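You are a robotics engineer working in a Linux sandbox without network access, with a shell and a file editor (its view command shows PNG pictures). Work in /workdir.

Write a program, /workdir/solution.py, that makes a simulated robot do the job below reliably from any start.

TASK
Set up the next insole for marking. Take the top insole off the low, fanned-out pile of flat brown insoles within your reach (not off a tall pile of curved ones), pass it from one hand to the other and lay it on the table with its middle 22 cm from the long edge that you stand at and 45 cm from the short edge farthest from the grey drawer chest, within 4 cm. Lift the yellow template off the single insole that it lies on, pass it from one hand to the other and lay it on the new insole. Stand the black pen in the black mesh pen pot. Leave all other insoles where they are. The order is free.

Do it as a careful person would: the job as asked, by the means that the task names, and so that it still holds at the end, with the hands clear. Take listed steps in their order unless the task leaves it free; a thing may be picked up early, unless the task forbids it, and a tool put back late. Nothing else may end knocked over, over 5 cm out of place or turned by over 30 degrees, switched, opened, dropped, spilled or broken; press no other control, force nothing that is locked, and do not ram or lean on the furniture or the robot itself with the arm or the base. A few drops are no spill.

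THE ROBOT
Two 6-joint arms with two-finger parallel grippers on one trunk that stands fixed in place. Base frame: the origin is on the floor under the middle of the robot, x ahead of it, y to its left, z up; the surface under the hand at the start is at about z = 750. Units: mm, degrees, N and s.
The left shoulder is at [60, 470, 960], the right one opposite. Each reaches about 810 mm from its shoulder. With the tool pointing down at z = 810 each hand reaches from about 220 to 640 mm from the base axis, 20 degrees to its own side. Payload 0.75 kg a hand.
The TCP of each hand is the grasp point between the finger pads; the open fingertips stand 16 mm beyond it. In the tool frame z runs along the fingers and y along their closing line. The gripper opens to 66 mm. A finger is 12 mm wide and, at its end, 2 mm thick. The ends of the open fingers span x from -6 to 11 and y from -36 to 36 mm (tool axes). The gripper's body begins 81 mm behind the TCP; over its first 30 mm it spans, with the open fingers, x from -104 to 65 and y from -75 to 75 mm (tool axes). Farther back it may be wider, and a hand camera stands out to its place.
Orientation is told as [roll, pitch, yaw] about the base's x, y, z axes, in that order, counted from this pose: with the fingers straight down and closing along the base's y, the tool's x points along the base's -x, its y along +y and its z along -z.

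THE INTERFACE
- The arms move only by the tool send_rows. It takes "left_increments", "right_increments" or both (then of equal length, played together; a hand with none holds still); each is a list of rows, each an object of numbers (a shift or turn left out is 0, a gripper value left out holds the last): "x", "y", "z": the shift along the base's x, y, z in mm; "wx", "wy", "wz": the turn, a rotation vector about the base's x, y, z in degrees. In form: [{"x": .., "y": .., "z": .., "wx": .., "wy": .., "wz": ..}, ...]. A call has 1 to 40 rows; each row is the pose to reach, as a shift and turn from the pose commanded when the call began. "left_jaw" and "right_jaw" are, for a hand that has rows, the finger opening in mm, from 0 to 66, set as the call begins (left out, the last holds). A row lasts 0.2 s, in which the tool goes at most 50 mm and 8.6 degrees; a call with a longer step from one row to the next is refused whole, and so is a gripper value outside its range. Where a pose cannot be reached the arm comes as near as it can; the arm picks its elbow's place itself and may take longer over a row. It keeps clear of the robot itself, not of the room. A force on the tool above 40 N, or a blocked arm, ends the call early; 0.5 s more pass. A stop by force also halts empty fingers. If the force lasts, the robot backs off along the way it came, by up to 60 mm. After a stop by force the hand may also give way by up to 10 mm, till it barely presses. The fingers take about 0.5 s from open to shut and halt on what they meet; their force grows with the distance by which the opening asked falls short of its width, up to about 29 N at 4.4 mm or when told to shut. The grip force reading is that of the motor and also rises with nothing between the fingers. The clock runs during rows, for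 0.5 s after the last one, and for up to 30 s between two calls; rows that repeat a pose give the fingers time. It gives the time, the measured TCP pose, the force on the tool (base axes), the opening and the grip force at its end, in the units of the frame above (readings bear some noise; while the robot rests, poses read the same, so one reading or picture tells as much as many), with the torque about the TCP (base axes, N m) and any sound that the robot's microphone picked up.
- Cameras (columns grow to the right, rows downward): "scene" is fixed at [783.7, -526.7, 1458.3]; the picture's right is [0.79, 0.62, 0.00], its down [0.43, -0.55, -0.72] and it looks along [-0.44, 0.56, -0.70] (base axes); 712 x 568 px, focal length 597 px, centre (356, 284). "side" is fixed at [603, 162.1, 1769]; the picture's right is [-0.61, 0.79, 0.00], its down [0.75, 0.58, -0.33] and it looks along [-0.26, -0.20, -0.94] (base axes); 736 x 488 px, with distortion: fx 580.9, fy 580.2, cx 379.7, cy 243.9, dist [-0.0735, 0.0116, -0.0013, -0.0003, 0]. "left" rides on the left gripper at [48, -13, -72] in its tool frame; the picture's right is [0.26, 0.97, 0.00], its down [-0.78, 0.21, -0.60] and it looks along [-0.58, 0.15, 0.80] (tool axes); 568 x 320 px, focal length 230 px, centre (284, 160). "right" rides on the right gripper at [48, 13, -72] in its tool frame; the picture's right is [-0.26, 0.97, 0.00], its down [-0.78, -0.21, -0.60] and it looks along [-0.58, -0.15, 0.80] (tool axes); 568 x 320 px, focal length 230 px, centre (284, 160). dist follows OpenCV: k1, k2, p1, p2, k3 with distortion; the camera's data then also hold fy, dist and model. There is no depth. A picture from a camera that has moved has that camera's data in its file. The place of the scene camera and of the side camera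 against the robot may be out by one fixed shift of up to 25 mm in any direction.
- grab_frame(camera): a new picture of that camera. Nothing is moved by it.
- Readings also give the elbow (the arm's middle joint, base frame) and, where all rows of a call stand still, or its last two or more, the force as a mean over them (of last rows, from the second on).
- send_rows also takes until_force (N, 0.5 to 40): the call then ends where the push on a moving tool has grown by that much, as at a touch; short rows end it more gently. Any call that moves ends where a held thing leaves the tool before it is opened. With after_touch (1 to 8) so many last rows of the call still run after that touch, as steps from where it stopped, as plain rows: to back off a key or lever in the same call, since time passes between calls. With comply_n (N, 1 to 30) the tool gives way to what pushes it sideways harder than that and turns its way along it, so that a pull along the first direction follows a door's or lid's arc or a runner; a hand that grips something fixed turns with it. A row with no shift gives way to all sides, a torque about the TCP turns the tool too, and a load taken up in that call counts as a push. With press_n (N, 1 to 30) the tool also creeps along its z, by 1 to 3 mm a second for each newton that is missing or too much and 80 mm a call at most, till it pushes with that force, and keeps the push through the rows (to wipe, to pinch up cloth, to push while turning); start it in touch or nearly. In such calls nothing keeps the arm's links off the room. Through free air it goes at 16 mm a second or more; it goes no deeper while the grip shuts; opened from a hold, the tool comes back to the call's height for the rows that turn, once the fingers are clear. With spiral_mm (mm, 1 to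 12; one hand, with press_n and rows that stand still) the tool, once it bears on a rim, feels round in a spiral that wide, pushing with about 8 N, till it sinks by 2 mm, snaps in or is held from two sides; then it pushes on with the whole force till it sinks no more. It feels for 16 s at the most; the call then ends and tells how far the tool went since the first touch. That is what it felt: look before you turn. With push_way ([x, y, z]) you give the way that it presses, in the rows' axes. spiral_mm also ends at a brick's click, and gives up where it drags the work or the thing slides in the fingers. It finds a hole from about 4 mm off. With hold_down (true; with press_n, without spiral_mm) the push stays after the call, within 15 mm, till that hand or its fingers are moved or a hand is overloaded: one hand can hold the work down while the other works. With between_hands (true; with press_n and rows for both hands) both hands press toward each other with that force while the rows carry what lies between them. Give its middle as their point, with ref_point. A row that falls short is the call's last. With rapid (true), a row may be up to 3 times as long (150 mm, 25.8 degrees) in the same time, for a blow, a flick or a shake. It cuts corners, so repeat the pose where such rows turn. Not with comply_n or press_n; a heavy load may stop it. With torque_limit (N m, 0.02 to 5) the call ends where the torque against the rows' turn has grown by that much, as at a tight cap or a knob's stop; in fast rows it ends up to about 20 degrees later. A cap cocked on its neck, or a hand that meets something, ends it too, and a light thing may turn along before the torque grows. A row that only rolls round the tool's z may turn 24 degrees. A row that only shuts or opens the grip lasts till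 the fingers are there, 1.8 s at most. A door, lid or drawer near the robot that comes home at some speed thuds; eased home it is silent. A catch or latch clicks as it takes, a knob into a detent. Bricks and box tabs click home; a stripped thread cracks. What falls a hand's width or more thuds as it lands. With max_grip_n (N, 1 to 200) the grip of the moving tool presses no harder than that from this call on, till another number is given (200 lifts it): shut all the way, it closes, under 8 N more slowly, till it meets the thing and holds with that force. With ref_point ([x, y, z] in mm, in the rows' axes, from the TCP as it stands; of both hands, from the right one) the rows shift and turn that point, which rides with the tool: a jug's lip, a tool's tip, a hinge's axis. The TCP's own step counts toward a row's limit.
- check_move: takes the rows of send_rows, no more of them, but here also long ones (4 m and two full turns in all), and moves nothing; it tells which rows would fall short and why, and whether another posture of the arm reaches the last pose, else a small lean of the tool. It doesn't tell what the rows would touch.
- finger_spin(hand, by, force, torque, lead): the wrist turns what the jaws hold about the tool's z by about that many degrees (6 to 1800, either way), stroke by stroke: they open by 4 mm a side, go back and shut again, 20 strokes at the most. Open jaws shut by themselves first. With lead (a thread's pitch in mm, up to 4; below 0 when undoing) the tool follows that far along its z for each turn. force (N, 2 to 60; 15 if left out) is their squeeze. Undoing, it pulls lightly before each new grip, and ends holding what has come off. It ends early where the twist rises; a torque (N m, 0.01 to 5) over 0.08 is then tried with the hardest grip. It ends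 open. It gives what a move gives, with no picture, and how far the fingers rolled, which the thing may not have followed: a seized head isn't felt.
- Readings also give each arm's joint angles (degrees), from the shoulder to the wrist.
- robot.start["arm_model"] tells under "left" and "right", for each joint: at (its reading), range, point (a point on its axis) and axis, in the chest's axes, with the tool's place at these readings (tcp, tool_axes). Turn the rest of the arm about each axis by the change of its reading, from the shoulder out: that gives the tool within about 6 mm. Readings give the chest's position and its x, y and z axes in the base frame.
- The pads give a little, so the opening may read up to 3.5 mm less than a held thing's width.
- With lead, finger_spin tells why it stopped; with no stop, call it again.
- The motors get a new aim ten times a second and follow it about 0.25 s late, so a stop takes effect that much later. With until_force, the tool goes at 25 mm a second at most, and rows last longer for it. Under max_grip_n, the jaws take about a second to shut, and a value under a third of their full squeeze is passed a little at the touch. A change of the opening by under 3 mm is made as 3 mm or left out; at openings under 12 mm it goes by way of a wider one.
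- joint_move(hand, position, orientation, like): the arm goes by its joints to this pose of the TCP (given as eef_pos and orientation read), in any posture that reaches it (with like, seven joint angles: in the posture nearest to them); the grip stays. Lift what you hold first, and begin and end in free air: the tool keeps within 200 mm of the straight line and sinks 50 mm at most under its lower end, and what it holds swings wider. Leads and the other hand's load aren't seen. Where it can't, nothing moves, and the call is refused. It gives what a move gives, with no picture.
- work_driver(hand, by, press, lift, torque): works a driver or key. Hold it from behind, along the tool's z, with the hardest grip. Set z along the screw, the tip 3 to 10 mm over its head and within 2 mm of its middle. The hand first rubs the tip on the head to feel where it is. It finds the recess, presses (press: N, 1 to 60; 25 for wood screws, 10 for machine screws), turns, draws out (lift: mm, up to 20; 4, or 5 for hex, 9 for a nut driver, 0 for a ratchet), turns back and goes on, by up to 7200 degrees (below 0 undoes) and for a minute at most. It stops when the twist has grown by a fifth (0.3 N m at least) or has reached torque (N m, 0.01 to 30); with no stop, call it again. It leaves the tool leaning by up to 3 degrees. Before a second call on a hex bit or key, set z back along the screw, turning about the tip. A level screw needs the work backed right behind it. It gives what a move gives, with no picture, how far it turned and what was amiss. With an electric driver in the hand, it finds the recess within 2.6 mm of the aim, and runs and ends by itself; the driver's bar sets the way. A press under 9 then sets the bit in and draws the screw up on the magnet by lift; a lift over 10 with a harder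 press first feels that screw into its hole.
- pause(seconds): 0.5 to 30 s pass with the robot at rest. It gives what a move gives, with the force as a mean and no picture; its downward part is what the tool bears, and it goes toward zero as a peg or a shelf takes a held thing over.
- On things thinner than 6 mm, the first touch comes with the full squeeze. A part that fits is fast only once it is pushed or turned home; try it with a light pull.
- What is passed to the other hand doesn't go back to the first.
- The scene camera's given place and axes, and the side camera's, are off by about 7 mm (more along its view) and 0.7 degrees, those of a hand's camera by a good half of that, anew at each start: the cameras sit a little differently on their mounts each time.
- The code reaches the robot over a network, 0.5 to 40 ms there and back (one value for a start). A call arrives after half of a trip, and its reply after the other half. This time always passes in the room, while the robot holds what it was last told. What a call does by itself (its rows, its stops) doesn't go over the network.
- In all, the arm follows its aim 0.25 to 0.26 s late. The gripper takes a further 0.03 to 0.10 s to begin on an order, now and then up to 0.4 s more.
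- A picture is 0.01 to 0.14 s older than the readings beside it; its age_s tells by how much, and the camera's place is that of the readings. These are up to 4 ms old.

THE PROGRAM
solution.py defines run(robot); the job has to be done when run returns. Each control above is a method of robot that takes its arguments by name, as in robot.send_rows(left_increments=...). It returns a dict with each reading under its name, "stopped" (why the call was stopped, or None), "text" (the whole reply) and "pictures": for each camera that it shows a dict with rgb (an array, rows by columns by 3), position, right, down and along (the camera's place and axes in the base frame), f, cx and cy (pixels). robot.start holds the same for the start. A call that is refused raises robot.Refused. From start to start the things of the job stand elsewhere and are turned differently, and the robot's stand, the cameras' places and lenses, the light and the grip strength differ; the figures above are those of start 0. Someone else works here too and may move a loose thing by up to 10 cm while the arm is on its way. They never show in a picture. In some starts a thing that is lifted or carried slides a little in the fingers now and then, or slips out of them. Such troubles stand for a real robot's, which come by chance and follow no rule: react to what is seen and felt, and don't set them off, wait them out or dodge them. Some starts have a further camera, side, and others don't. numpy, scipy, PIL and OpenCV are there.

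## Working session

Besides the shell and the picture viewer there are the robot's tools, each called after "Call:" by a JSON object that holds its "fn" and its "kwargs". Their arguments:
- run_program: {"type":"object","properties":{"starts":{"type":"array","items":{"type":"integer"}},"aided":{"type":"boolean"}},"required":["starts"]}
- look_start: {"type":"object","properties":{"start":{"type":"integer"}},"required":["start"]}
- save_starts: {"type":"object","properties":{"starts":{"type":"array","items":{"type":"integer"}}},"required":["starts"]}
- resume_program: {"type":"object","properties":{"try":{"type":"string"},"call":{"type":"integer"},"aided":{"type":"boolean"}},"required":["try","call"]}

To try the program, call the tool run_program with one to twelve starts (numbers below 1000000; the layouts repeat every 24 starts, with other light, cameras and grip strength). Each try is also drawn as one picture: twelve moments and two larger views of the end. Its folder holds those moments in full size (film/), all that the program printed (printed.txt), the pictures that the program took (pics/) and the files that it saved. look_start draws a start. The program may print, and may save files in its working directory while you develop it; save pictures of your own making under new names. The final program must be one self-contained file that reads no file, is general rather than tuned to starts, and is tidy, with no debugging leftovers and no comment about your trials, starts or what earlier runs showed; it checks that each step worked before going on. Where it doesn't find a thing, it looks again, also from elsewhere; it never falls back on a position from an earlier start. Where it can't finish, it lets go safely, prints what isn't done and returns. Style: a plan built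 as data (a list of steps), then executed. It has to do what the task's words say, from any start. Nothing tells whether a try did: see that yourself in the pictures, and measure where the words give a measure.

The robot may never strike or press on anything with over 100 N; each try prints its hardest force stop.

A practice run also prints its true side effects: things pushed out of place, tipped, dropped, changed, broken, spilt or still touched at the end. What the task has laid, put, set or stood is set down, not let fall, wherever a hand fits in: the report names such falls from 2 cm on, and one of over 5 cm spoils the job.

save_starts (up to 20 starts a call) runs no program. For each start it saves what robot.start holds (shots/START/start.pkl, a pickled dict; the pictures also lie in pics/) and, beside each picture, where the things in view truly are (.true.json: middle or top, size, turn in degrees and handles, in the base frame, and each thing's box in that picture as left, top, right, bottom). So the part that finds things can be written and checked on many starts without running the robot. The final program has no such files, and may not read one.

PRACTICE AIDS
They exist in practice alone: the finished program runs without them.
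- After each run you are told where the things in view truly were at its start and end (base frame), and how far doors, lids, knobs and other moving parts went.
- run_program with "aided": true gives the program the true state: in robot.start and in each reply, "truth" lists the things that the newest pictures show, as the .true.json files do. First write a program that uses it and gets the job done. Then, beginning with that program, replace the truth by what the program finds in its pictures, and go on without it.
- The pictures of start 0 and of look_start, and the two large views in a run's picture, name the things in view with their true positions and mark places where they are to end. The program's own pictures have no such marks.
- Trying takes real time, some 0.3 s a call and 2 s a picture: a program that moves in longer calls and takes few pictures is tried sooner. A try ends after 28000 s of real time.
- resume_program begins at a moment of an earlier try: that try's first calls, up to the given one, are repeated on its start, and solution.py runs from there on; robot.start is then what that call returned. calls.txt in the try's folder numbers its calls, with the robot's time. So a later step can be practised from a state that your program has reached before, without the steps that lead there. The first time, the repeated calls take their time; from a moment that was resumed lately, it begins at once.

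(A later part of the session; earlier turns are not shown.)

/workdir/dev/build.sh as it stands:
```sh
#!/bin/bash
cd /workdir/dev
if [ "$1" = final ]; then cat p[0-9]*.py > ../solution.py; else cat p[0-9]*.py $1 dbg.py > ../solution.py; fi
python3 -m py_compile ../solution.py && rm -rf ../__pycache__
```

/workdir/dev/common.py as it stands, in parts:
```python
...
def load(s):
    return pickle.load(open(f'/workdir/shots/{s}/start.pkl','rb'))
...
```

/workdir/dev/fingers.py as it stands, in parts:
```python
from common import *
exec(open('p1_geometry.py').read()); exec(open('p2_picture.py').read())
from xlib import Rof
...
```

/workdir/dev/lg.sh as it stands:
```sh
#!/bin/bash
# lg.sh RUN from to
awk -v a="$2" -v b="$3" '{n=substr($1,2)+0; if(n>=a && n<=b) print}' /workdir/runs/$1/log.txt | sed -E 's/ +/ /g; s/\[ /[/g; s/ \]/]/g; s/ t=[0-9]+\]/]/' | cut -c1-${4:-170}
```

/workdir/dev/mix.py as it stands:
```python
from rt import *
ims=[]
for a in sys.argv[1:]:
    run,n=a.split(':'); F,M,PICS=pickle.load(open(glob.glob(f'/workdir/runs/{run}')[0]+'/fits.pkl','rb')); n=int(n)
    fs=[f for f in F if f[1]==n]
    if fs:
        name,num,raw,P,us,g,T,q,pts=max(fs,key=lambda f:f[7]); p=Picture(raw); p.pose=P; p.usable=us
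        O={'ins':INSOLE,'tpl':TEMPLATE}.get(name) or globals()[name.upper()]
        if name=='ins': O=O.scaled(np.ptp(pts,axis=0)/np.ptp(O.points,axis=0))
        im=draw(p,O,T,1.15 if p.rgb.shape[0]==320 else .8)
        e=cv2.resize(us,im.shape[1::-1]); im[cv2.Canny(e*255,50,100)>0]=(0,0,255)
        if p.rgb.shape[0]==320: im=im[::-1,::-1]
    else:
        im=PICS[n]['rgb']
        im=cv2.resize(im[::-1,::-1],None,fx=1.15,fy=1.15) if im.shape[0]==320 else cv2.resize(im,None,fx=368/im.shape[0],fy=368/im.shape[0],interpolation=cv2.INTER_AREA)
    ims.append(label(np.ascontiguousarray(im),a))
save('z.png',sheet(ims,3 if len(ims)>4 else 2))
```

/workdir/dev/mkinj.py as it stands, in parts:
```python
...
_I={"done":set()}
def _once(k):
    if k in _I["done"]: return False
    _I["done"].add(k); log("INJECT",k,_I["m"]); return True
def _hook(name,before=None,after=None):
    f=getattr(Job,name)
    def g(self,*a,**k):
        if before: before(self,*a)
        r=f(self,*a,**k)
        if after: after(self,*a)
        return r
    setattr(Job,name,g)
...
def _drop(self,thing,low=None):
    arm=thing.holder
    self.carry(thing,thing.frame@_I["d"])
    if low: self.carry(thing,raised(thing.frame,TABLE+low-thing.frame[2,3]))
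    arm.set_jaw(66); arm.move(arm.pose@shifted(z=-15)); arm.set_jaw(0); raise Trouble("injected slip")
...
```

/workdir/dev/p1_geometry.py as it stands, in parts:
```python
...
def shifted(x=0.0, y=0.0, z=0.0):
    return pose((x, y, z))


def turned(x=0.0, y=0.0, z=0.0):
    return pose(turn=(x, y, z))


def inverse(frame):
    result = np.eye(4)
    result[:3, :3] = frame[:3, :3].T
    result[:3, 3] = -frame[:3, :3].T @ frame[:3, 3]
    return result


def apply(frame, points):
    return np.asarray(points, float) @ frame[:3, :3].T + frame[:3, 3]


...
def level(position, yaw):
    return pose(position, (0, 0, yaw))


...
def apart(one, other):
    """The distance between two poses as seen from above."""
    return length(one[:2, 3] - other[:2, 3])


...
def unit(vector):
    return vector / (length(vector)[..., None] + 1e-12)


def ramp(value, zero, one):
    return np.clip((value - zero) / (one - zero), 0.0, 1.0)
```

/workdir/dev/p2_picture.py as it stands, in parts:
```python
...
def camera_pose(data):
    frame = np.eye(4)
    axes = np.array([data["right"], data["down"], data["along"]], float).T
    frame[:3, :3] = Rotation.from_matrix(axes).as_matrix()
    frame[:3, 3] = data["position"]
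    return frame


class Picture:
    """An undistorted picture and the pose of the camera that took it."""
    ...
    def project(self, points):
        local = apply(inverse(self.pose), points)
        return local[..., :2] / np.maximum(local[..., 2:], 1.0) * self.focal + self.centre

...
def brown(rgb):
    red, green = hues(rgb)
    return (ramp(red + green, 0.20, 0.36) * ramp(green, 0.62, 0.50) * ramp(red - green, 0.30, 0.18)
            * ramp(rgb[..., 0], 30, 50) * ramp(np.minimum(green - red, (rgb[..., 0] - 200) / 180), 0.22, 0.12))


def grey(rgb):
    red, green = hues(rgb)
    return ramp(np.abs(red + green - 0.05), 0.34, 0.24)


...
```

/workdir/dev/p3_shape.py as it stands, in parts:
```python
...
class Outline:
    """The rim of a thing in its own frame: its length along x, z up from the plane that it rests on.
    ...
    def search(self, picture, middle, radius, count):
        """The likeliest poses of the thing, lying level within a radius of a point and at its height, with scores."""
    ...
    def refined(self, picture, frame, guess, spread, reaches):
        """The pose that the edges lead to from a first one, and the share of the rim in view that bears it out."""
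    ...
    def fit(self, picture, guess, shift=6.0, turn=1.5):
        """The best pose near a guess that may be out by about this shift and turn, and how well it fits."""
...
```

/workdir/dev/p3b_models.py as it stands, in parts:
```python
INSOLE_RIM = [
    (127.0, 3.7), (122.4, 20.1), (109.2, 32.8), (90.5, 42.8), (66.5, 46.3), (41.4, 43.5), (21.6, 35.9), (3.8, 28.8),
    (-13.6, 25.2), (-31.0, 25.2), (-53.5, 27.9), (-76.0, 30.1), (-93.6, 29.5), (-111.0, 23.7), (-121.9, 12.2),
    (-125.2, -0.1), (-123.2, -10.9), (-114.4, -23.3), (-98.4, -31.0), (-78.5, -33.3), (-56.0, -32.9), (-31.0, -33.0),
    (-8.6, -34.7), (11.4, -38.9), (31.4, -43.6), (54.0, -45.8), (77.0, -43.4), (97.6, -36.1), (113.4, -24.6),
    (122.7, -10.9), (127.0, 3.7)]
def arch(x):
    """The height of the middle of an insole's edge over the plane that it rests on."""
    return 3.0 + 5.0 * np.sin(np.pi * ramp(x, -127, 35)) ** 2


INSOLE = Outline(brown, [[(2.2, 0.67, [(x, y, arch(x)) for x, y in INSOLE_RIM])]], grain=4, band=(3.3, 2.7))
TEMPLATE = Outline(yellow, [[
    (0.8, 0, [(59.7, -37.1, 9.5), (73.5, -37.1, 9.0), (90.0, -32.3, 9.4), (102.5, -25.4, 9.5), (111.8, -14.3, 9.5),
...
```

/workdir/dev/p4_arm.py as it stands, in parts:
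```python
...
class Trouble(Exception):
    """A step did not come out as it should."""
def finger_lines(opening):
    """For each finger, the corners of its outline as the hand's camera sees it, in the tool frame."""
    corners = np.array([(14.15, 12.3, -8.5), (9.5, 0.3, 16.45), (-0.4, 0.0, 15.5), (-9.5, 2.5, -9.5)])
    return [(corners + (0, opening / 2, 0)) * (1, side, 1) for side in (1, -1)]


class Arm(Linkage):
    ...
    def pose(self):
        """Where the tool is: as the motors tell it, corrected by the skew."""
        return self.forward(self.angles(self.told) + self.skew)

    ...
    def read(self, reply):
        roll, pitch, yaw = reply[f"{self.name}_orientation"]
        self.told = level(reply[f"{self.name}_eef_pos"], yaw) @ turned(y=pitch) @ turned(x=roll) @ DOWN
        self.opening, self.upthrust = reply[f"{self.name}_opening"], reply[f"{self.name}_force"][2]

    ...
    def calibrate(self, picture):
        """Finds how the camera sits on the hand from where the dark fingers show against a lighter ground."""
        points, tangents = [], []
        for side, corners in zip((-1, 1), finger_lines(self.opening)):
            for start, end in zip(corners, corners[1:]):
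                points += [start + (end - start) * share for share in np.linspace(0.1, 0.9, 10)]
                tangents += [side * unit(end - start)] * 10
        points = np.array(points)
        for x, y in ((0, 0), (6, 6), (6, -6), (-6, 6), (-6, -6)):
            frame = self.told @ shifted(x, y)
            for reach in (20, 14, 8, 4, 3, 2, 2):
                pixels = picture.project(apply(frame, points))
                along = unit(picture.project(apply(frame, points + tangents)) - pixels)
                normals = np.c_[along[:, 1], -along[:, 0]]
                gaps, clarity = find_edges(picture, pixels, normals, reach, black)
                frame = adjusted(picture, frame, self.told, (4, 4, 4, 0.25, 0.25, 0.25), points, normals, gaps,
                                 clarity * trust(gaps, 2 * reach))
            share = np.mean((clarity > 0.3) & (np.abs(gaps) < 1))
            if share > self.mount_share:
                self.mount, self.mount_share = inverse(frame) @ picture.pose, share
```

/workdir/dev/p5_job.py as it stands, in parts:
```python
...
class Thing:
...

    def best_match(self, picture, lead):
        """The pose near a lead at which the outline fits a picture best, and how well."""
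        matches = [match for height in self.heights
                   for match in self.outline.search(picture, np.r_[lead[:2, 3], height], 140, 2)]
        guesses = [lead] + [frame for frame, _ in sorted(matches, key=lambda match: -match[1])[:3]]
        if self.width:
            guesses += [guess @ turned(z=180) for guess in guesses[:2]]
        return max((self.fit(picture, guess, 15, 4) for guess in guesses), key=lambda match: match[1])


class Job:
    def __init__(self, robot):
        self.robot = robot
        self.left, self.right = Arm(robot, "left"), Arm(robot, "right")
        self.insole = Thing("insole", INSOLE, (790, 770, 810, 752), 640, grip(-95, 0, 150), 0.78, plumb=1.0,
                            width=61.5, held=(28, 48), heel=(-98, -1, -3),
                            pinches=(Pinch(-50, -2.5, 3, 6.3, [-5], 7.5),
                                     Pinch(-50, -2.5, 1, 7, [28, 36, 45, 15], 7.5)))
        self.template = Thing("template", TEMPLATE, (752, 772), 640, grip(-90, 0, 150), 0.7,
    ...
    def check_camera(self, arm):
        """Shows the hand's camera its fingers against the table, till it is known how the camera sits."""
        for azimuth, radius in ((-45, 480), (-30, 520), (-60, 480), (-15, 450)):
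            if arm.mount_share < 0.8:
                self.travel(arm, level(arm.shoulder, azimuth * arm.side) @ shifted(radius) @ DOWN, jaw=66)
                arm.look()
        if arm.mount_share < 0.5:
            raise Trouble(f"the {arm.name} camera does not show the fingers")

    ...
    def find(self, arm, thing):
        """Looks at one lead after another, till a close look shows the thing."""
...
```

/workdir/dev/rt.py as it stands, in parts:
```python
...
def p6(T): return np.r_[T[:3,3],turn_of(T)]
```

```bash
cd /workdir/dev && python3 - <<'EOF'
import re
s=open('p4_arm.py').read()
old=s[s.index("        for x, y in ((0, 0), (6, 6), (6, -6), (-6, 6), (-6, -6)):"):s.index("                pixels = picture.project(apply(frame, points))\n                along = unit(picture.project(apply(frame, points + tangents))")]
new='''        for depth, aside in itertools.product((0, -12, 12), ((0, 0), (6, 6), (6, -6), (-6, 6), (-6, -6))):
            frame = shifted(*depth * picture.pose[:3, 2]) @ self.told @ shifted(*aside)
            for reach in (30, 20, 14, 8, 4, 3, 2, 2):
'''
s=s.replace(old,new).replace("(4, 4, 4, 0.25, 0.25, 0.25)","(6, 6, 6, 0.25, 0.25, 0.25)")
open('p4_arm.py','w').write(s)
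s=open('p5_job.py').read()
s=s.replace('''        if arm.mount_share < 0.5:
            raise Trouble(f"the {arm.name} camera does not show the fingers")''','''        if arm.mount_share < 0.65:
            raise Trouble(f"the {arm.name} camera does not show both fingers")''')
open('p5_job.py','w').write(s)
EOF
tail -24 p4_arm.py; cat rt.py | head -40; ./lg.sh 032_start1222 97 119 150 | grep "fit\|truth" | awk '{print}' | cut -c1-140 | head -50
```

```text
            cv2.fillConvexPoly(picture.usable, hull, 0)
            cv2.polylines(picture.usable, [hull], True, 0, 5)
        return picture

    def calibrate(self, picture):
        """Finds how the camera sits on the hand from where the dark fingers show against a lighter ground."""
        points, tangents = [], []
        for side, corners in zip((-1, 1), finger_lines(self.opening)):
            for start, end in zip(corners, corners[1:]):
                points += [start + (end - start) * share for share in np.linspace(0.1, 0.9, 10)]
                tangents += [side * unit(end - start)] * 10
        points = np.array(points)
        for depth, aside in itertools.product((0, -12, 12), ((0, 0), (6, 6), (6, -6), (-6, 6), (-6, -6))):
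            frame = shifted(*depth * picture.pose[:3, 2]) @ self.told @ shifted(*aside)
            for reach in (30, 20, 14, 8, 4, 3, 2, 2):
                pixels = picture.project(apply(frame, points))
                along = unit(picture.project(apply(frame, points + tangents)) - pixels)
                normals = np.c_[along[:, 1], -along[:, 0]]
                gaps, clarity = find_edges(picture, pixels, normals, reach, black)
                frame = adjusted(picture, frame, self.told, (6, 6, 6, 0.25, 0.25, 0.25), points, normals, gaps,
                                 clarity * trust(gaps, 2 * reach))
            share = np.mean((clarity > 0.3) & (np.abs(gaps) < 1))
            if share > self.mount_share:
                self.mount, self.mount_share = inverse(frame) @ picture.pose, share
from common import *
import sys
for f in sorted(glob.glob('/workdir/dev/p[0-9]*.py')): exec(compile(open(f).read(),f,'exec'))
np.set_printoptions(precision=1,suppress=True,linewidth=200)
def draw(p,O,T,k=1.5,reach=2,gamma=.7):
    P,n,d,w=O.measure(p,T,reach); u=p.project(apply(T,P)); im=cv2.resize((255*(p.rgb/255)**gamma).astype(np.uint8),None,fx=k,fy=k)
    for a,b,c in zip(u,d,w):
        if np.abs(a).max()<3000: cv2.circle(im,tuple((((a+.5)*k-.5)*16).astype(int)),16,(0,255,0) if c>.2 and abs(b)<1.2 else (255,0,0),-1,cv2.LINE_AA,4)
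    return im
def p6(T): return np.r_[T[:3,3],turn_of(T)]
[98] truth ins(414,284,796 y-8 t0) tem(315,125,759 y-5 t3) pen(546,-234,816 y-5 t55) pot(538,-237,799 y-44 t0)
[98] fit ins pic 98 [405.3 271.8 807. -0.6 0.3 1.2] d [5.3 11.4 2.9 -1.3 -0. 0.3] q=0.45
[98] fit ins pic 98 [395.7 272.2 826.8 -0.3 5.9 0.1] d [-7.1 -3.1 16.8 -0.3 5.9 0.1] q=0.48
[98] fit ins pic 98 [397.6 270.9 794.8 2.6 -3.4 167.5] d [-1.2 -0.4 4.8 2.5 1.5 -0.4] q=0.37
[98] fit ins pic 98 [396.8 281.3 811.7 -2.2 4. 178.1] d [-6. -2. 1.7 -2.6 -1.4 -1.8] q=0.37
[98] fit ins pic 98 [410.3 278. 807.1 2.4 -1.5 179.5] d [10.3 17.6 3. 0.2 1.3 -1.3] q=0.31
[98] fit ins pic 98 [396.1 280.6 812.2 -2.3 1.4 178.1] d [-6.7 5.3 2.2 -0.9 -1.5 -1.9] q=0.36
[103] fit ins pic 103 [429.2 291. 783. -3.4 -0.7 -173.8] d [-10.8 2.2 -7. -0.7 2.2 -5.8] q=0.26
[103] fit ins pic 103 [413.9 272.4 802.1 1.3 1.6 -0.2] d [-9. 0.7 12.1 1.3 1.6 -0.2] q=0.41
[103] fit ins pic 103 [393.7 276.9 830.7 2.7 6.2 -5.6] d [-9.1 -2.8 20.7 3. 6.1 0.4] q=0.66
[103] fit ins pic 103 [391.9 268.4 797.3 -2.1 -4.6 166.4] d [-11. 0.7 7.3 3. -1.8 -1.6] q=0.41
[103] fit ins pic 103 [421.4 274.8 800. -4.3 3.5 3.2] d [-18.6 -14.1 10. -4.7 3. -8.8] q=0.46
[103] fit ins pic 103 [415.5 281.4 795. -3.3 1.6 178.3] d [-7.3 9.6 5. -1.1 -2.1 -1.6] q=0.36
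[105] fit ins pic 105 [390.5 282.9 847.5 1.8 11.4 -4.8] d [-3.2 6. 16.7 -0.5 5.2 1.] q=0.68
[105] fit ins pic 105 [402.6 276. 822. -0.2 5.1 0.1] d [-2. 0.2 12. -0.2 5.1 0.1] q=0.47
[105] fit ins pic 105 [392.6 272.3 804.2 1.8 -5.2 167.] d [-8. 0.5 14.2 3.6 0.9 -0.9] q=0.41
[105] fit ins pic 105 [403.6 275.1 818.1 0.9 3.6 0.1] d [-21. -0.7 28.1 0.9 3.6 0.1] q=0.46
[105] fit ins pic 105 [395.2 276.5 825.3 9. -6. 172.6] d [1.4 -0.5 -5.4 1.2 -0.3 -1.6] q=0.29
[105] fit ins pic 105 [404.3 284.4 810.2 -0.9 1.7 178.1] d [-0.4 8.6 0.2 -1.1 -0.6 -1.9] q=0.42
[107] fit ins pic 107 [391.1 283.8 847.2 2.5 11.3 -5.5] d [0.5 0.9 -0.3 0.6 -0.1 -0.8] q=0.68
[107] fit ins pic 107 [401.3 276.7 824. 0. 5.2 -0.4] d [-4.1 -1.1 14. 0. 5.2 -0.4] q=0.49
[107] fit ins pic 107 [403.9 285.3 811.7 -0.1 3.2 178.4] d [-1.5 -0.5 1.7 -2. -0. -1.6] q=0.42
[107] fit ins pic 107 [404.6 273. 797.4 7.8 -5.8 166.3] d [-0.8 -0.8 7.4 4.5 4.9 -1.4] q=0.40
[107] fit ins pic 107 [399.6 283.9 840.3 16.9 -1.5 176.5] d [9. 0.9 -7.1 -0.7 -0.5 2.2] q=0.34
[107] fit ins pic 107 [404.2 284.7 811.8 0.1 1.7 178.1] d [-1.2 6.9 1.8 -1.1 0.1 -1.9] q=0.40
[109] fit ins pic 109 [288.6 142.9 749.1 0.4 1. -55.4] d [-0.8 0.5 -0.9 0.7 0.7 -0.4] q=0.04
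[109] fit ins pic 109 [321.1 146.8 751.5 -1.4 -1.4 -171.4] d [-2.9 1.6 -0.5 -1. 0.9 2.6] q=0.39
[109] fit ins pic 109 [378.5 235.7 774.9 -1. 2.6 131.4] d [2.5 2.5 -15.1 -2.2 0.1 -0.5] q=0.35
[109] fit ins pic 109 [379.1 236.7 771.7 -2.2 2.5 131.1] d [-0.9 -0.5 1.7 -2.5 -0.8 -0.9] q=0.37
[109] fit ins pic 109 [291.1 142. 749.5 -0.1 0.1 125.6] d [1.7 -0.4 -0.5 -0.1 -0. 0.6] q=0.04
[109] fit ins pic 109 [320. 151. 774.3 0.8 -7.8 2.5] d [-4. 5.8 22.3 1.2 -7.8 -3.5] q=0.41
[111] fit ins pic 111 [419.2 276. 748.5 -0.2 -0.9 -24.3] d [12.8 6. -1.5 -0.4 -0.8 5.7] q=0.19
[111] fit ins pic 111 [397.3 283.7 814.2 -0.8 1.2 -1.] d [-4. -1.2 4.2 -0.8 1.2 -1.] q=0.53
[111] fit ins pic 111 [411.7 280.1 797. -3.9 -2.2 1.7] d [-17.6 7.2 7. -3.9 -2.2 1.7] q=0.51
[111] fit ins pic 111 [391.4 280.1 811. 5.8 -6. 166.6] d [6.1 -0.8 1. 4.5 3.5 -1.2] q=0.45
[111] fit ins pic 111 [404.1 273. 758.1 -3.6 -0.1 157.9] d [-2.3 3. 8.1 -0.6 -2.5 7.9] q=0.47
[111] fit ins pic 111 [408.3 290.5 809.6 2.8 3. 176.4] d [7. 5.6 -0.4 -2. 1.8 -3.5] q=0.39
[113] fit ins pic 113 [393.2 278.6 828.8 -1.2 5. -2.5] d [-4.1 -5.2 14.6 -0.4 3.8 -1.5] q=0.55
[113] fit ins pic 113 [395.6 275.8 825.8 -0.7 4.5 -0.4] d [-8.6 1.2 15.8 -0.7 4.5 -0.4] q=0.50
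[113] fit ins pic 113 [394.6 270.8 799.5 2.7 -4.5 166.4] d [-5.6 0.3 9.5 3.2 1.5 -1.5] q=0.41
[113] fit ins pic 113 [402.8 274.2 817.6 1. 3.6 0.1] d [-21.3 -0.4 27.6 1. 3.6 0.1] q=0.45
[113] fit ins pic 113 [398.7 283.6 811.3 -2.7 4.6 178.9] d [1.4 -0.1 -2.9 -2.2 -2.9 0.1] q=0.43
[113] fit ins pic 113 [398.6 283.1 813.8 -1. 3.6 178.8] d [-5.6 8.6 3.8 -2.3 -0.6 -1.2] q=0.40
[115] fit ins pic 115 [390.8 278.4 835.1 -1.6 6.5 -1.8] d [-2.5 -0.2 6.2 -0.4 1.6 0.7] q=0.54
[115] fit ins pic 115 [403.1 277.4 818.5 -3.5 3.9 -0.] d [-1. 0. 8.5 -3.5 3.9 -0.] q=0.50
[115] fit ins pic 115 [403.7 284. 810.5 -0.8 3.8 178.4] d [-0.4 -1.4 0.5 -2.4 -0.5 -1.5] q=0.39
[115] fit ins pic 115 [404. 271.8 794.5 5.7 -6.5 166.6] d [-0.1 -1.6 4.5 4.8 3.4 -1.2] q=0.43
[115] fit ins pic 115 [394.5 283.3 825.4 4.1 4.6 178.3] d [1.3 4.7 -3.5 -1.8 -2.3 1.] q=0.34
[115] fit ins pic 115 [403.9 283.6 809.9 -1.1 2.8 178.2] d [-0.2 6.2 -0.1 -1.8 -0.7 -1.7] q=0.38
[117] fit ins pic 117 [460.8 436.4 750.1 -0.1 0.5 -0.8] d [2.3 1.3 0.1 -0.1 0.5 4.2] q=0.14
```

```bash
cd /workdir/dev && python3 mix.py 032_start1222:98 032_start1222:103 032_start1222:105 032_start1222:119 032_start1222:177 032_start1222:179
```

```text
(no output)
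```

View /workdir/view/z.png

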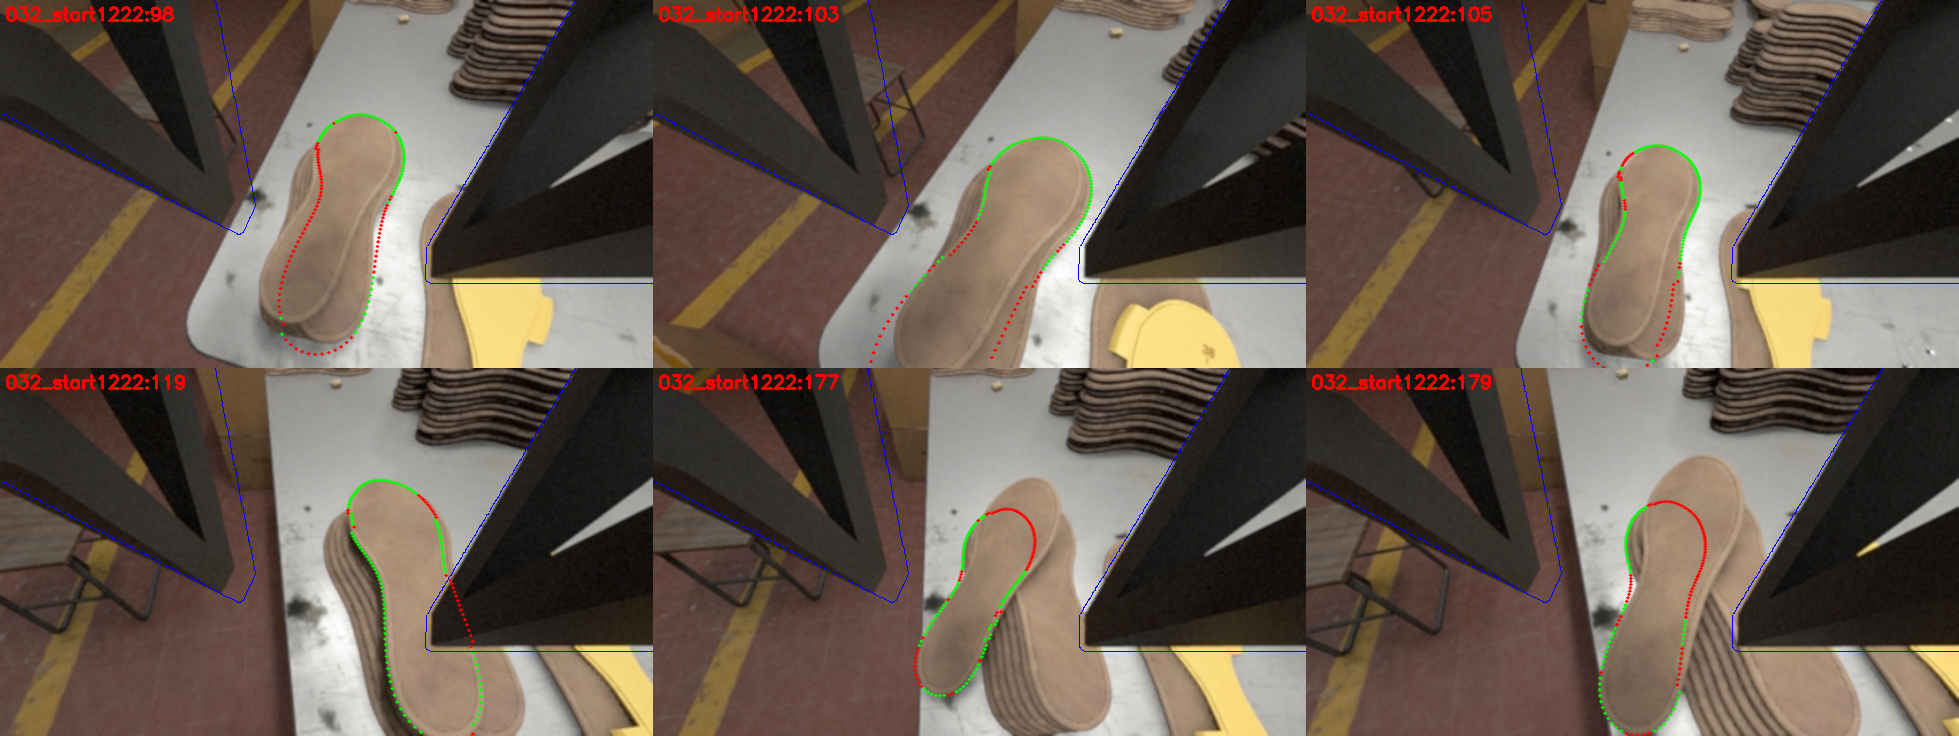

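```bash
cd /workdir/dev && cat > pile1.py <<'EOF'
from rt import *
import time
F,M,PICS=pickle.load(open('/workdir/runs/032_start1222/fits.pkl','rb'))
cases=[]
for n in sorted({f[1] for f in F if f[0]=='ins'}):
    fs=[f for f in F if f[1]==n]
    if len(fs)<4: continue
    name,num,raw,P,us,g,T,q,pts=fs[0]; p=Picture(raw); p.pose=P; p.usable=us
    truth = level((410,261,796),0) if n<90 else level((414,284,796),-8) if n<140 else level((419,306,796),-20) if n<170 else level((426,321,791),-35)
    cases.append((n,p,g,truth,max(f[7] for f in fs)))
def oracle(p,truth):
    best=(None,0)
    for dx,dy,dz,yaw in itertools.product((-6,0,6),(-6,0,6),(0,8),(-2,0,2)):
        s=shifted(dx,dy,dz)@truth@turned(z=yaw)
        r=INSOLE.refined(p,s,s,(15,15,15,4,4,4),(3,3,3,2,2))
        if r[1]>best[1]: best=r
    return best
if __name__=='__main__':
    for n,p,g,truth,q in cases:
        if n>170: break
        t=time.process_time(); T,s=oracle(p,truth); print(n,'was %.2f'%q,'oracle %.2f'%s,p6(T),'lead',p6(g)[[0,1,2,5]],'%.3fs per start'%((time.process_time()-t)/54))
EOF
python3 pile1.py
```

```text
65 was 0.98 oracle 0.98 [404.8 255.  801.9  -0.2   1.    0.6] lead [424.  256.9 790.    0. ] 0.021s per start
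98 was 0.48 oracle 0.91 [410.5 285.3 806.6  -1.5   1.7  -6.7] lead [400.  260.4 804.2   0.9] 0.021s per start
103 was 0.66 oracle 0.91 [411.4 284.7 804.4   0.1   1.2  -6.8] lead [ 440.   288.9  790.  -168. ] 0.020s per start
105 was 0.68 oracle 0.85 [410.6 288.  806.5  -0.8   1.5  -6.9] lead [393.7 276.9 830.7  -5.6] 0.020s per start
107 was 0.68 oracle 0.88 [411.7 287.9 806.3  -0.9   1.7  -6.9] lead [390.5 282.9 847.5  -4.8] 0.021s per start
109 was 0.41 oracle 0.92 [410.7 289.1 804.1  -0.7   1.6  -6.5] lead [289.4 142.3 750.  -55. ] 0.021s per start
111 was 0.53 oracle 0.90 [412.9 290.5 804.1   0.3   1.4  -7.5] lead [406.4 270.  750.  -30. ] 0.021s per start
113 was 0.55 oracle 0.87 [410.4 287.2 806.5  -0.1   1.7  -7. ] lead [397.3 283.7 814.2  -1. ] 0.019s per start
115 was 0.54 oracle 0.87 [409.1 287.5 809.2  -0.7   2.1  -7.2] lead [393.2 278.6 828.8  -2.5] 0.019s per start
117 was 0.55 oracle 0.41 [417.3 288.7 797.   -0.   -1.   -6.2] lead [458.5 435.1 750.   -5. ] 0.020s per start
119 was 0.88 oracle 0.90 [413.8 291.6 802.8   1.5   1.1  -7.9] lead [419.8 334.5 764.4 -23.8] 0.020s per start
148 was 0.93 oracle 0.93 [418.9 307.3 801.1   0.7  -0.6 -19.3] lead [409.5 284.4 803.4  -6.9] 0.020s per start
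```

```bash
cd /workdir/dev && cat > pile2.py <<'EOF'
from pile1 import *
def mk(k,hi,grain,step):
    def seam(rgb):
        light = rgb.mean(-1)
        return brown(rgb) * ramp(light / (cv2.medianBlur(light.astype(np.uint8), k) + 0.5), 1.0, hi)
    return Outline(seam, [[(2.2, 0.67, [(x, y, arch(x)+2.7) for x, y in INSOLE_RIM])]], grain=grain, yaws=range(-180,180,step))
# pictures of the failed try as well
import json
for f in sorted(glob.glob('/workdir/runs/031_start1222/pics/*_left.png'))[25::3]:
    d=json.load(open(f[:-3]+'json')); d['rgb']=cv2.imread(f)[...,::-1]; p=Picture(d)
    told=p.pose@inverse(camera_pose(dict(position=[48,-13,-72], right=[0.26,0.97,0], down=[-0.78,0.21,-0.6], along=[-0.58,0.15,0.8])))
    if told[2,3]<900: continue
    for back, heel, toe, front in finger_lines(66):
        c=[heel + 2.9 * (back - heel), heel, toe, toe + 3.4 * (front - toe)]
        h=cv2.convexHull(p.project(apply(told@shifted(8.4,-2.9,-11.5), c)).round().astype(np.int32)); cv2.fillConvexPoly(p.usable,h,0); cv2.polylines(p.usable,[h],True,0,5)
    cases.append((1000+int(f.split('/')[-1][:3]),p,level((405,262,795),0),level((411,284,796),-3),0))
use=[]
for c in cases:
    n,p,g,truth,q=c
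    if 170<n<1000: continue
    T,s=oracle(p,truth)
    if s>0.8: use.append((n,p,g,T,s))
print(len(use),[u[0] for u in use])
for par in ((5,1.05,2.5,3),(7,1.06,2.5,3),(5,1.05,3,3),(7,1.06,2,2)):
    O=mk(*par); ok=0; t=time.process_time(); out=[]
    for n,p,g,T,s in use:
        ms=[m for h in (790,770,810,752) for m in O.search(p,np.r_[g[:2,3],h],100,2)]
        gs=[f for f,_ in sorted(ms,key=lambda m:-m[1])[:3]]
        R,q=max([INSOLE.fit(p,x,15,4) for x in gs]+[(g,0)],key=lambda m:m[1])
        good=q>0.78 and apart(R,T)<8; ok+=good; out.append('%.2f%s'%(q,'' if good else '!'))
    print(par,ok,'of',len(use),'%.1fs'%((time.process_time()-t)/len(use)),' '.join(out))
EOF
timeout 560 python3 pile2.py
```

```text
28 [65, 98, 103, 105, 107, 109, 111, 113, 115, 119, 148, 1176, 1186, 1193, 1199, 1206, 1225, 1234, 1241, 1247, 1266, 1275, 1281, 1328, 1337, 1343, 1350, 1356]
(5, 1.05, 2.5, 3) 24 of 28 2.1s 0.44! 0.90 0.91 0.83 0.85 0.40! 0.89 0.86 0.86 0.90 0.93 0.95 0.71! 0.82 0.93 0.94 0.94 0.93 0.93 0.88 0.95 0.92 0.83 0.95 0.77! 0.82 0.95 0.95
(7, 1.06, 2.5, 3) 25 of 28 1.8s 0.98 0.90 0.91 0.83 0.85 0.40! 0.89 0.86 0.85 0.87 0.93 0.95 0.71! 0.82 0.93 0.94 0.94 0.93 0.93 0.91 0.95 0.92 0.89 0.95 0.72! 0.82 0.95 0.95
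(5, 1.05, 3, 3) 25 of 28 1.5s 0.98 0.90 0.91 0.84 0.86 0.40! 0.90 0.86 0.85 0.83 0.93 0.95 0.67! 0.80 0.92 0.94 0.92 0.93 0.93 0.89 0.95 0.91 0.90 0.95 0.69! 0.82 0.95 0.95
(7, 1.06, 2, 2) 25 of 28 3.9s 0.98 0.89 0.91 0.84 0.88 0.40! 0.89 0.87 0.86 0.88 0.93 0.94 0.67! 0.81 0.93 0.95 0.94 0.93 0.95 0.91 0.95 0.92 0.93 0.95 0.68! 0.84 0.96 0.95
```

```bash
cd /workdir/dev && python3 - <<'EOF'
s=open('p2_picture.py').read()
s=s.replace('''def grey(rgb):''','''def seam(rgb):
    """What is brown and lighter than its surroundings, like the band along an insole's rim."""
    light = rgb.mean(-1)
    return brown(rgb) * ramp(light / (cv2.medianBlur(light.astype(np.uint8), 5) + 0.5), 1.0, 1.05)


def grey(rgb):''')
open('p2_picture.py','w').write(s)
s=open('p3b_models.py').read()
s=s.replace('''TEMPLATE = Outline(''','''INSOLE_BAND = Outline(seam, [[(0, 0, [(x, y, arch(x) + 2.7) for x, y in INSOLE_RIM])]], grain=3,
                      yaws=range(-180, 180, 3))
TEMPLATE = Outline(''',1)
open('p3b_models.py','w').write(s)
s=open('p5_job.py').read()
old=s[s.index("    def best_match(self"):s.index("class Job:")]
new='''    def guesses(self, outline, picture, lead, radius):
        matches = [match for height in self.heights
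                   for match in outline.search(picture, np.r_[lead[:2, 3], height], radius, 2)]
        return [frame for frame, _ in sorted(matches, key=lambda match: -match[1])[:3]]

    def best_match(self, picture, lead):
        """The pose near a lead at which the outline fits a picture best, and how well.

        An insole that lies askew on its pile hardly stands out by its colour, but it does by its light band."""
        guesses = [lead] + self.guesses(self.outline, picture, lead, 140)
        if self.width:
            guesses += [guess @ turned(z=180) for guess in guesses[:2]]
        matches = [self.fit(picture, guess, 15, 4) for guess in guesses]
        if self.outline is INSOLE and max(share for _, share in matches) < 0.85:
            matches += [self.fit(picture, guess, 15, 4) for guess in self.guesses(INSOLE_BAND, picture, lead, 100)]
        return max(matches, key=lambda match: match[1])


'''
s=s.replace(old,new)
open('p5_job.py','w').write(s)
EOF
cat mkinj.py; cat inj.py | cut -c1-200
```

```text
import sys,pickle
# usage: mkinj.py start:mode[,dx,dy,yaw] ...
tab={}
for a in sys.argv[1:]:
    s,m=a.split(':'); m=m.split(',')
    st=pickle.load(open(f'/workdir/shots/{s}/start.pkl','rb'))
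    tab[tuple(st['left_eef_pos'])+tuple(st['right_eef_pos'])]=(m[0],*map(float,m[1:]))
open('inj.py','w').write('\n\n# ---- fault injection (development only)\n_TAB='+repr(tab)+'''
_I={"done":set()}
def _once(k):
    if k in _I["done"]: return False
    _I["done"].add(k); log("INJECT",k,_I["m"]); return True
def _hook(name,before=None,after=None):
    f=getattr(Job,name)
    def g(self,*a,**k):
        if before: before(self,*a)
        r=f(self,*a,**k)
        if after: after(self,*a)
        return r
    setattr(Job,name,g)
def _setup(self,robot):
    p=np.r_[robot.start["left_eef_pos"],robot.start["right_eef_pos"]]
    m=_TAB[min(_TAB,key=lambda k:length(np.array(k)-p))]; _I["m"]=m[0]; _I["d"]=level((m[1],m[2],0),m[3]) if len(m)>1 else np.eye(4); print("MODE",m)
_hook("__init__",_setup)
def _wrong(self):
    if _I["m"] in "ABC" and _once("wrong"): _I["goal"]=self.goal; self.goal=self.goal@_I["d"]
_hook("lay_insole",_wrong)
def _A(self):
    if _I["m"]=="A" and "goal" in _I and _once("A"): self.goal=_I["goal"]
_hook("check_insole",_A)
def _B(self):
    if _I["m"]=="B" and _once("B"): self.goal=_I["goal"]; self.insole.frame=self.goal@level((4,2,0),5)
_hook("lay_template",_B)
def _C(self):
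    if _I["m"]=="C" and _once("C"): self.goal=_I["goal"]; self.template.frame=self.goal@level((4,2,4),5)
_hook("check_template",_C)
def _drop(self,thing,low=None):
    arm=thing.holder
    self.carry(thing,thing.frame@_I["d"])
    if low: self.carry(thing,raised(thing.frame,TABLE+low-thing.frame[2,3]))
    arm.set_jaw(66); arm.move(arm.pose@shifted(z=-15)); arm.set_jaw(0); raise Trouble("injected slip")
def _DG(self,piece,*a):
    if (_I["m"],piece.name) in (("D","insole"),("G","template")) and _once("drop"): _drop(self,piece)
_hook("present",None,_DG)
def _EF(self,piece,*a):
    if (_I["m"],piece.name) in (("E","insole"),("F","template")) and _once("drop"): _drop(self,piece)
_hook("hand_over",None,_EF)
def _H(self):
    if _I["m"]=="H" and _once("drop"): _drop(self,self.pen,60)
    if _I["m"]=="I" and _once("pot"): self.pot.frame=self.pot.frame@_I["d"]
_hook("take_pen",None,_H)
def _J(self,*a):
    t=a[0] if a else self.pen
    if _I["m"]=="J" and _once(t.name): t.frame=t.frame@_I["d"]
def _K(self,*a):
    if _I["m"]=="K": raise Trouble("injected: no pot")
_hook("stand_pen",_K)
def _L(self,piece,*a):
    if (_I["m"],piece.name) in (("L","insole"),("M","template")) and _I.setdefault("n",0)<2: _I["n"]+=1; raise Trouble("injected: no hand-over")
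_hook("present",None,_L)
_hook("take_pen",_J); _hook("take",_J)
''')


# ---- fault injection (development only)
_TAB={(338.0, 703.6, 1023.2, 311.5, -169.0, 1073.8): ('C', -30.0, -20.0, 15.0), (334.6, 117.8, 1033.8, 320.7, -149.6, 1034.2): ('B', 20.0, -50.0, -20.0), (339.3, 702.1, 1021.9, 366.7, -201.2, 1034.8):
_I={"done":set()}
def _once(k):
    if k in _I["done"]: return False
    _I["done"].add(k); log("INJECT",k,_I["m"]); return True
def _hook(name,before=None,after=None):
    f=getattr(Job,name)
    def g(self,*a,**k):
        if before: before(self,*a)
        r=f(self,*a,**k)
        if after: after(self,*a)
        return r
    setattr(Job,name,g)
def _setup(self,robot):
    p=np.r_[robot.start["left_eef_pos"],robot.start["right_eef_pos"]]
    m=_TAB[min(_TAB,key=lambda k:length(np.array(k)-p))]; _I["m"]=m[0]; _I["d"]=level((m[1],m[2],0),m[3]) if len(m)>1 else np.eye(4); print("MODE",m)
_hook("__init__",_setup)
def _wrong(self):
    if _I["m"] in "ABC" and _once("wrong"): _I["goal"]=self.goal; self.goal=self.goal@_I["d"]
_hook("lay_insole",_wrong)
def _A(self):
    if _I["m"]=="A" and "goal" in _I and _once("A"): self.goal=_I["goal"]
_hook("check_insole",_A)
def _B(self):
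    if _I["m"]=="B" and _once("B"): self.goal=_I["goal"]; self.insole.frame=self.goal@level((4,2,0),5)
_hook("lay_template",_B)
def _C(self):
    if _I["m"]=="C" and _once("C"): self.goal=_I["goal"]; self.template.frame=self.goal@level((4,2,4),5)
_hook("check_template",_C)
def _drop(self,thing,low=None):
    arm=thing.holder
    self.carry(thing,thing.frame@_I["d"])
    if low: self.carry(thing,raised(thing.frame,TABLE+low-thing.frame[2,3]))
    arm.set_jaw(66); arm.move(arm.pose@shifted(z=-15)); arm.set_jaw(0); raise Trouble("injected slip")
def _DG(self,piece,*a):
    if (_I["m"],piece.name) in (("D","insole"),("G","template")) and _once("drop"): _drop(self,piece)
_hook("present",None,_DG)
def _EF(self,piece,*a):
    if (_I["m"],piece.name) in (("E","insole"),("F","template")) and _once("drop"): _drop(self,piece)
_hook("hand_over",None,_EF)
def _H(self):
    if _I["m"]=="H" and _once("drop"): _drop(self,self.pen,60)
    if _I["m"]=="I" and _once("pot"): self.pot.frame=self.pot.frame@_I["d"]
_hook("take_pen",None,_H)
def _J(self,*a):
    t=a[0] if a else self.pen
    if _I["m"]=="J" and _once(t.name): t.frame=t.frame@_I["d"]
def _K(self,*a):
    if _I["m"]=="K": raise Trouble("injected: no pot")
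_hook("stand_pen",_K)
def _L(self,piece,*a):
    if (_I["m"],piece.name) in (("L","insole"),("M","template")) and _I.setdefault("n",0)<2: _I["n"]+=1; raise Trouble("injected: no hand-over")
_hook("present",None,_L)
_hook("take_pen",_J); _hook("take",_J)
```

```bash
cd /workdir/dev && python3 - <<'EOF'
s=open('mkinj.py').read()
s=s.replace('''_hook("take_pen",_J); _hook("take",_J)
''','''_hook("take_pen",_J); _hook("take",_J)
def _N(self,piece,*a):
    if (_I["m"],piece.name)==("N","insole") and _once("drop"): _drop(self,piece,70)
_hook("take",None,_N)
def _skip(self,robot):
    if _I["m"]=="N": self.pen.placed=self.template.placed=True; self.check_camera(self.right); self.find(self.right,self.pot)
_hook("__init__",None,_skip)
''')
open('mkinj.py','w').write(s)
EOF
python3 mkinj.py 0:N,0,20,-4 1:N,10,10,8 2:N,-10,30,-8 3:N,0,-15,5 4:N,15,15,15 5:N,-5,40,0 && ./build.sh inj.py
```

```text
(no output)
```

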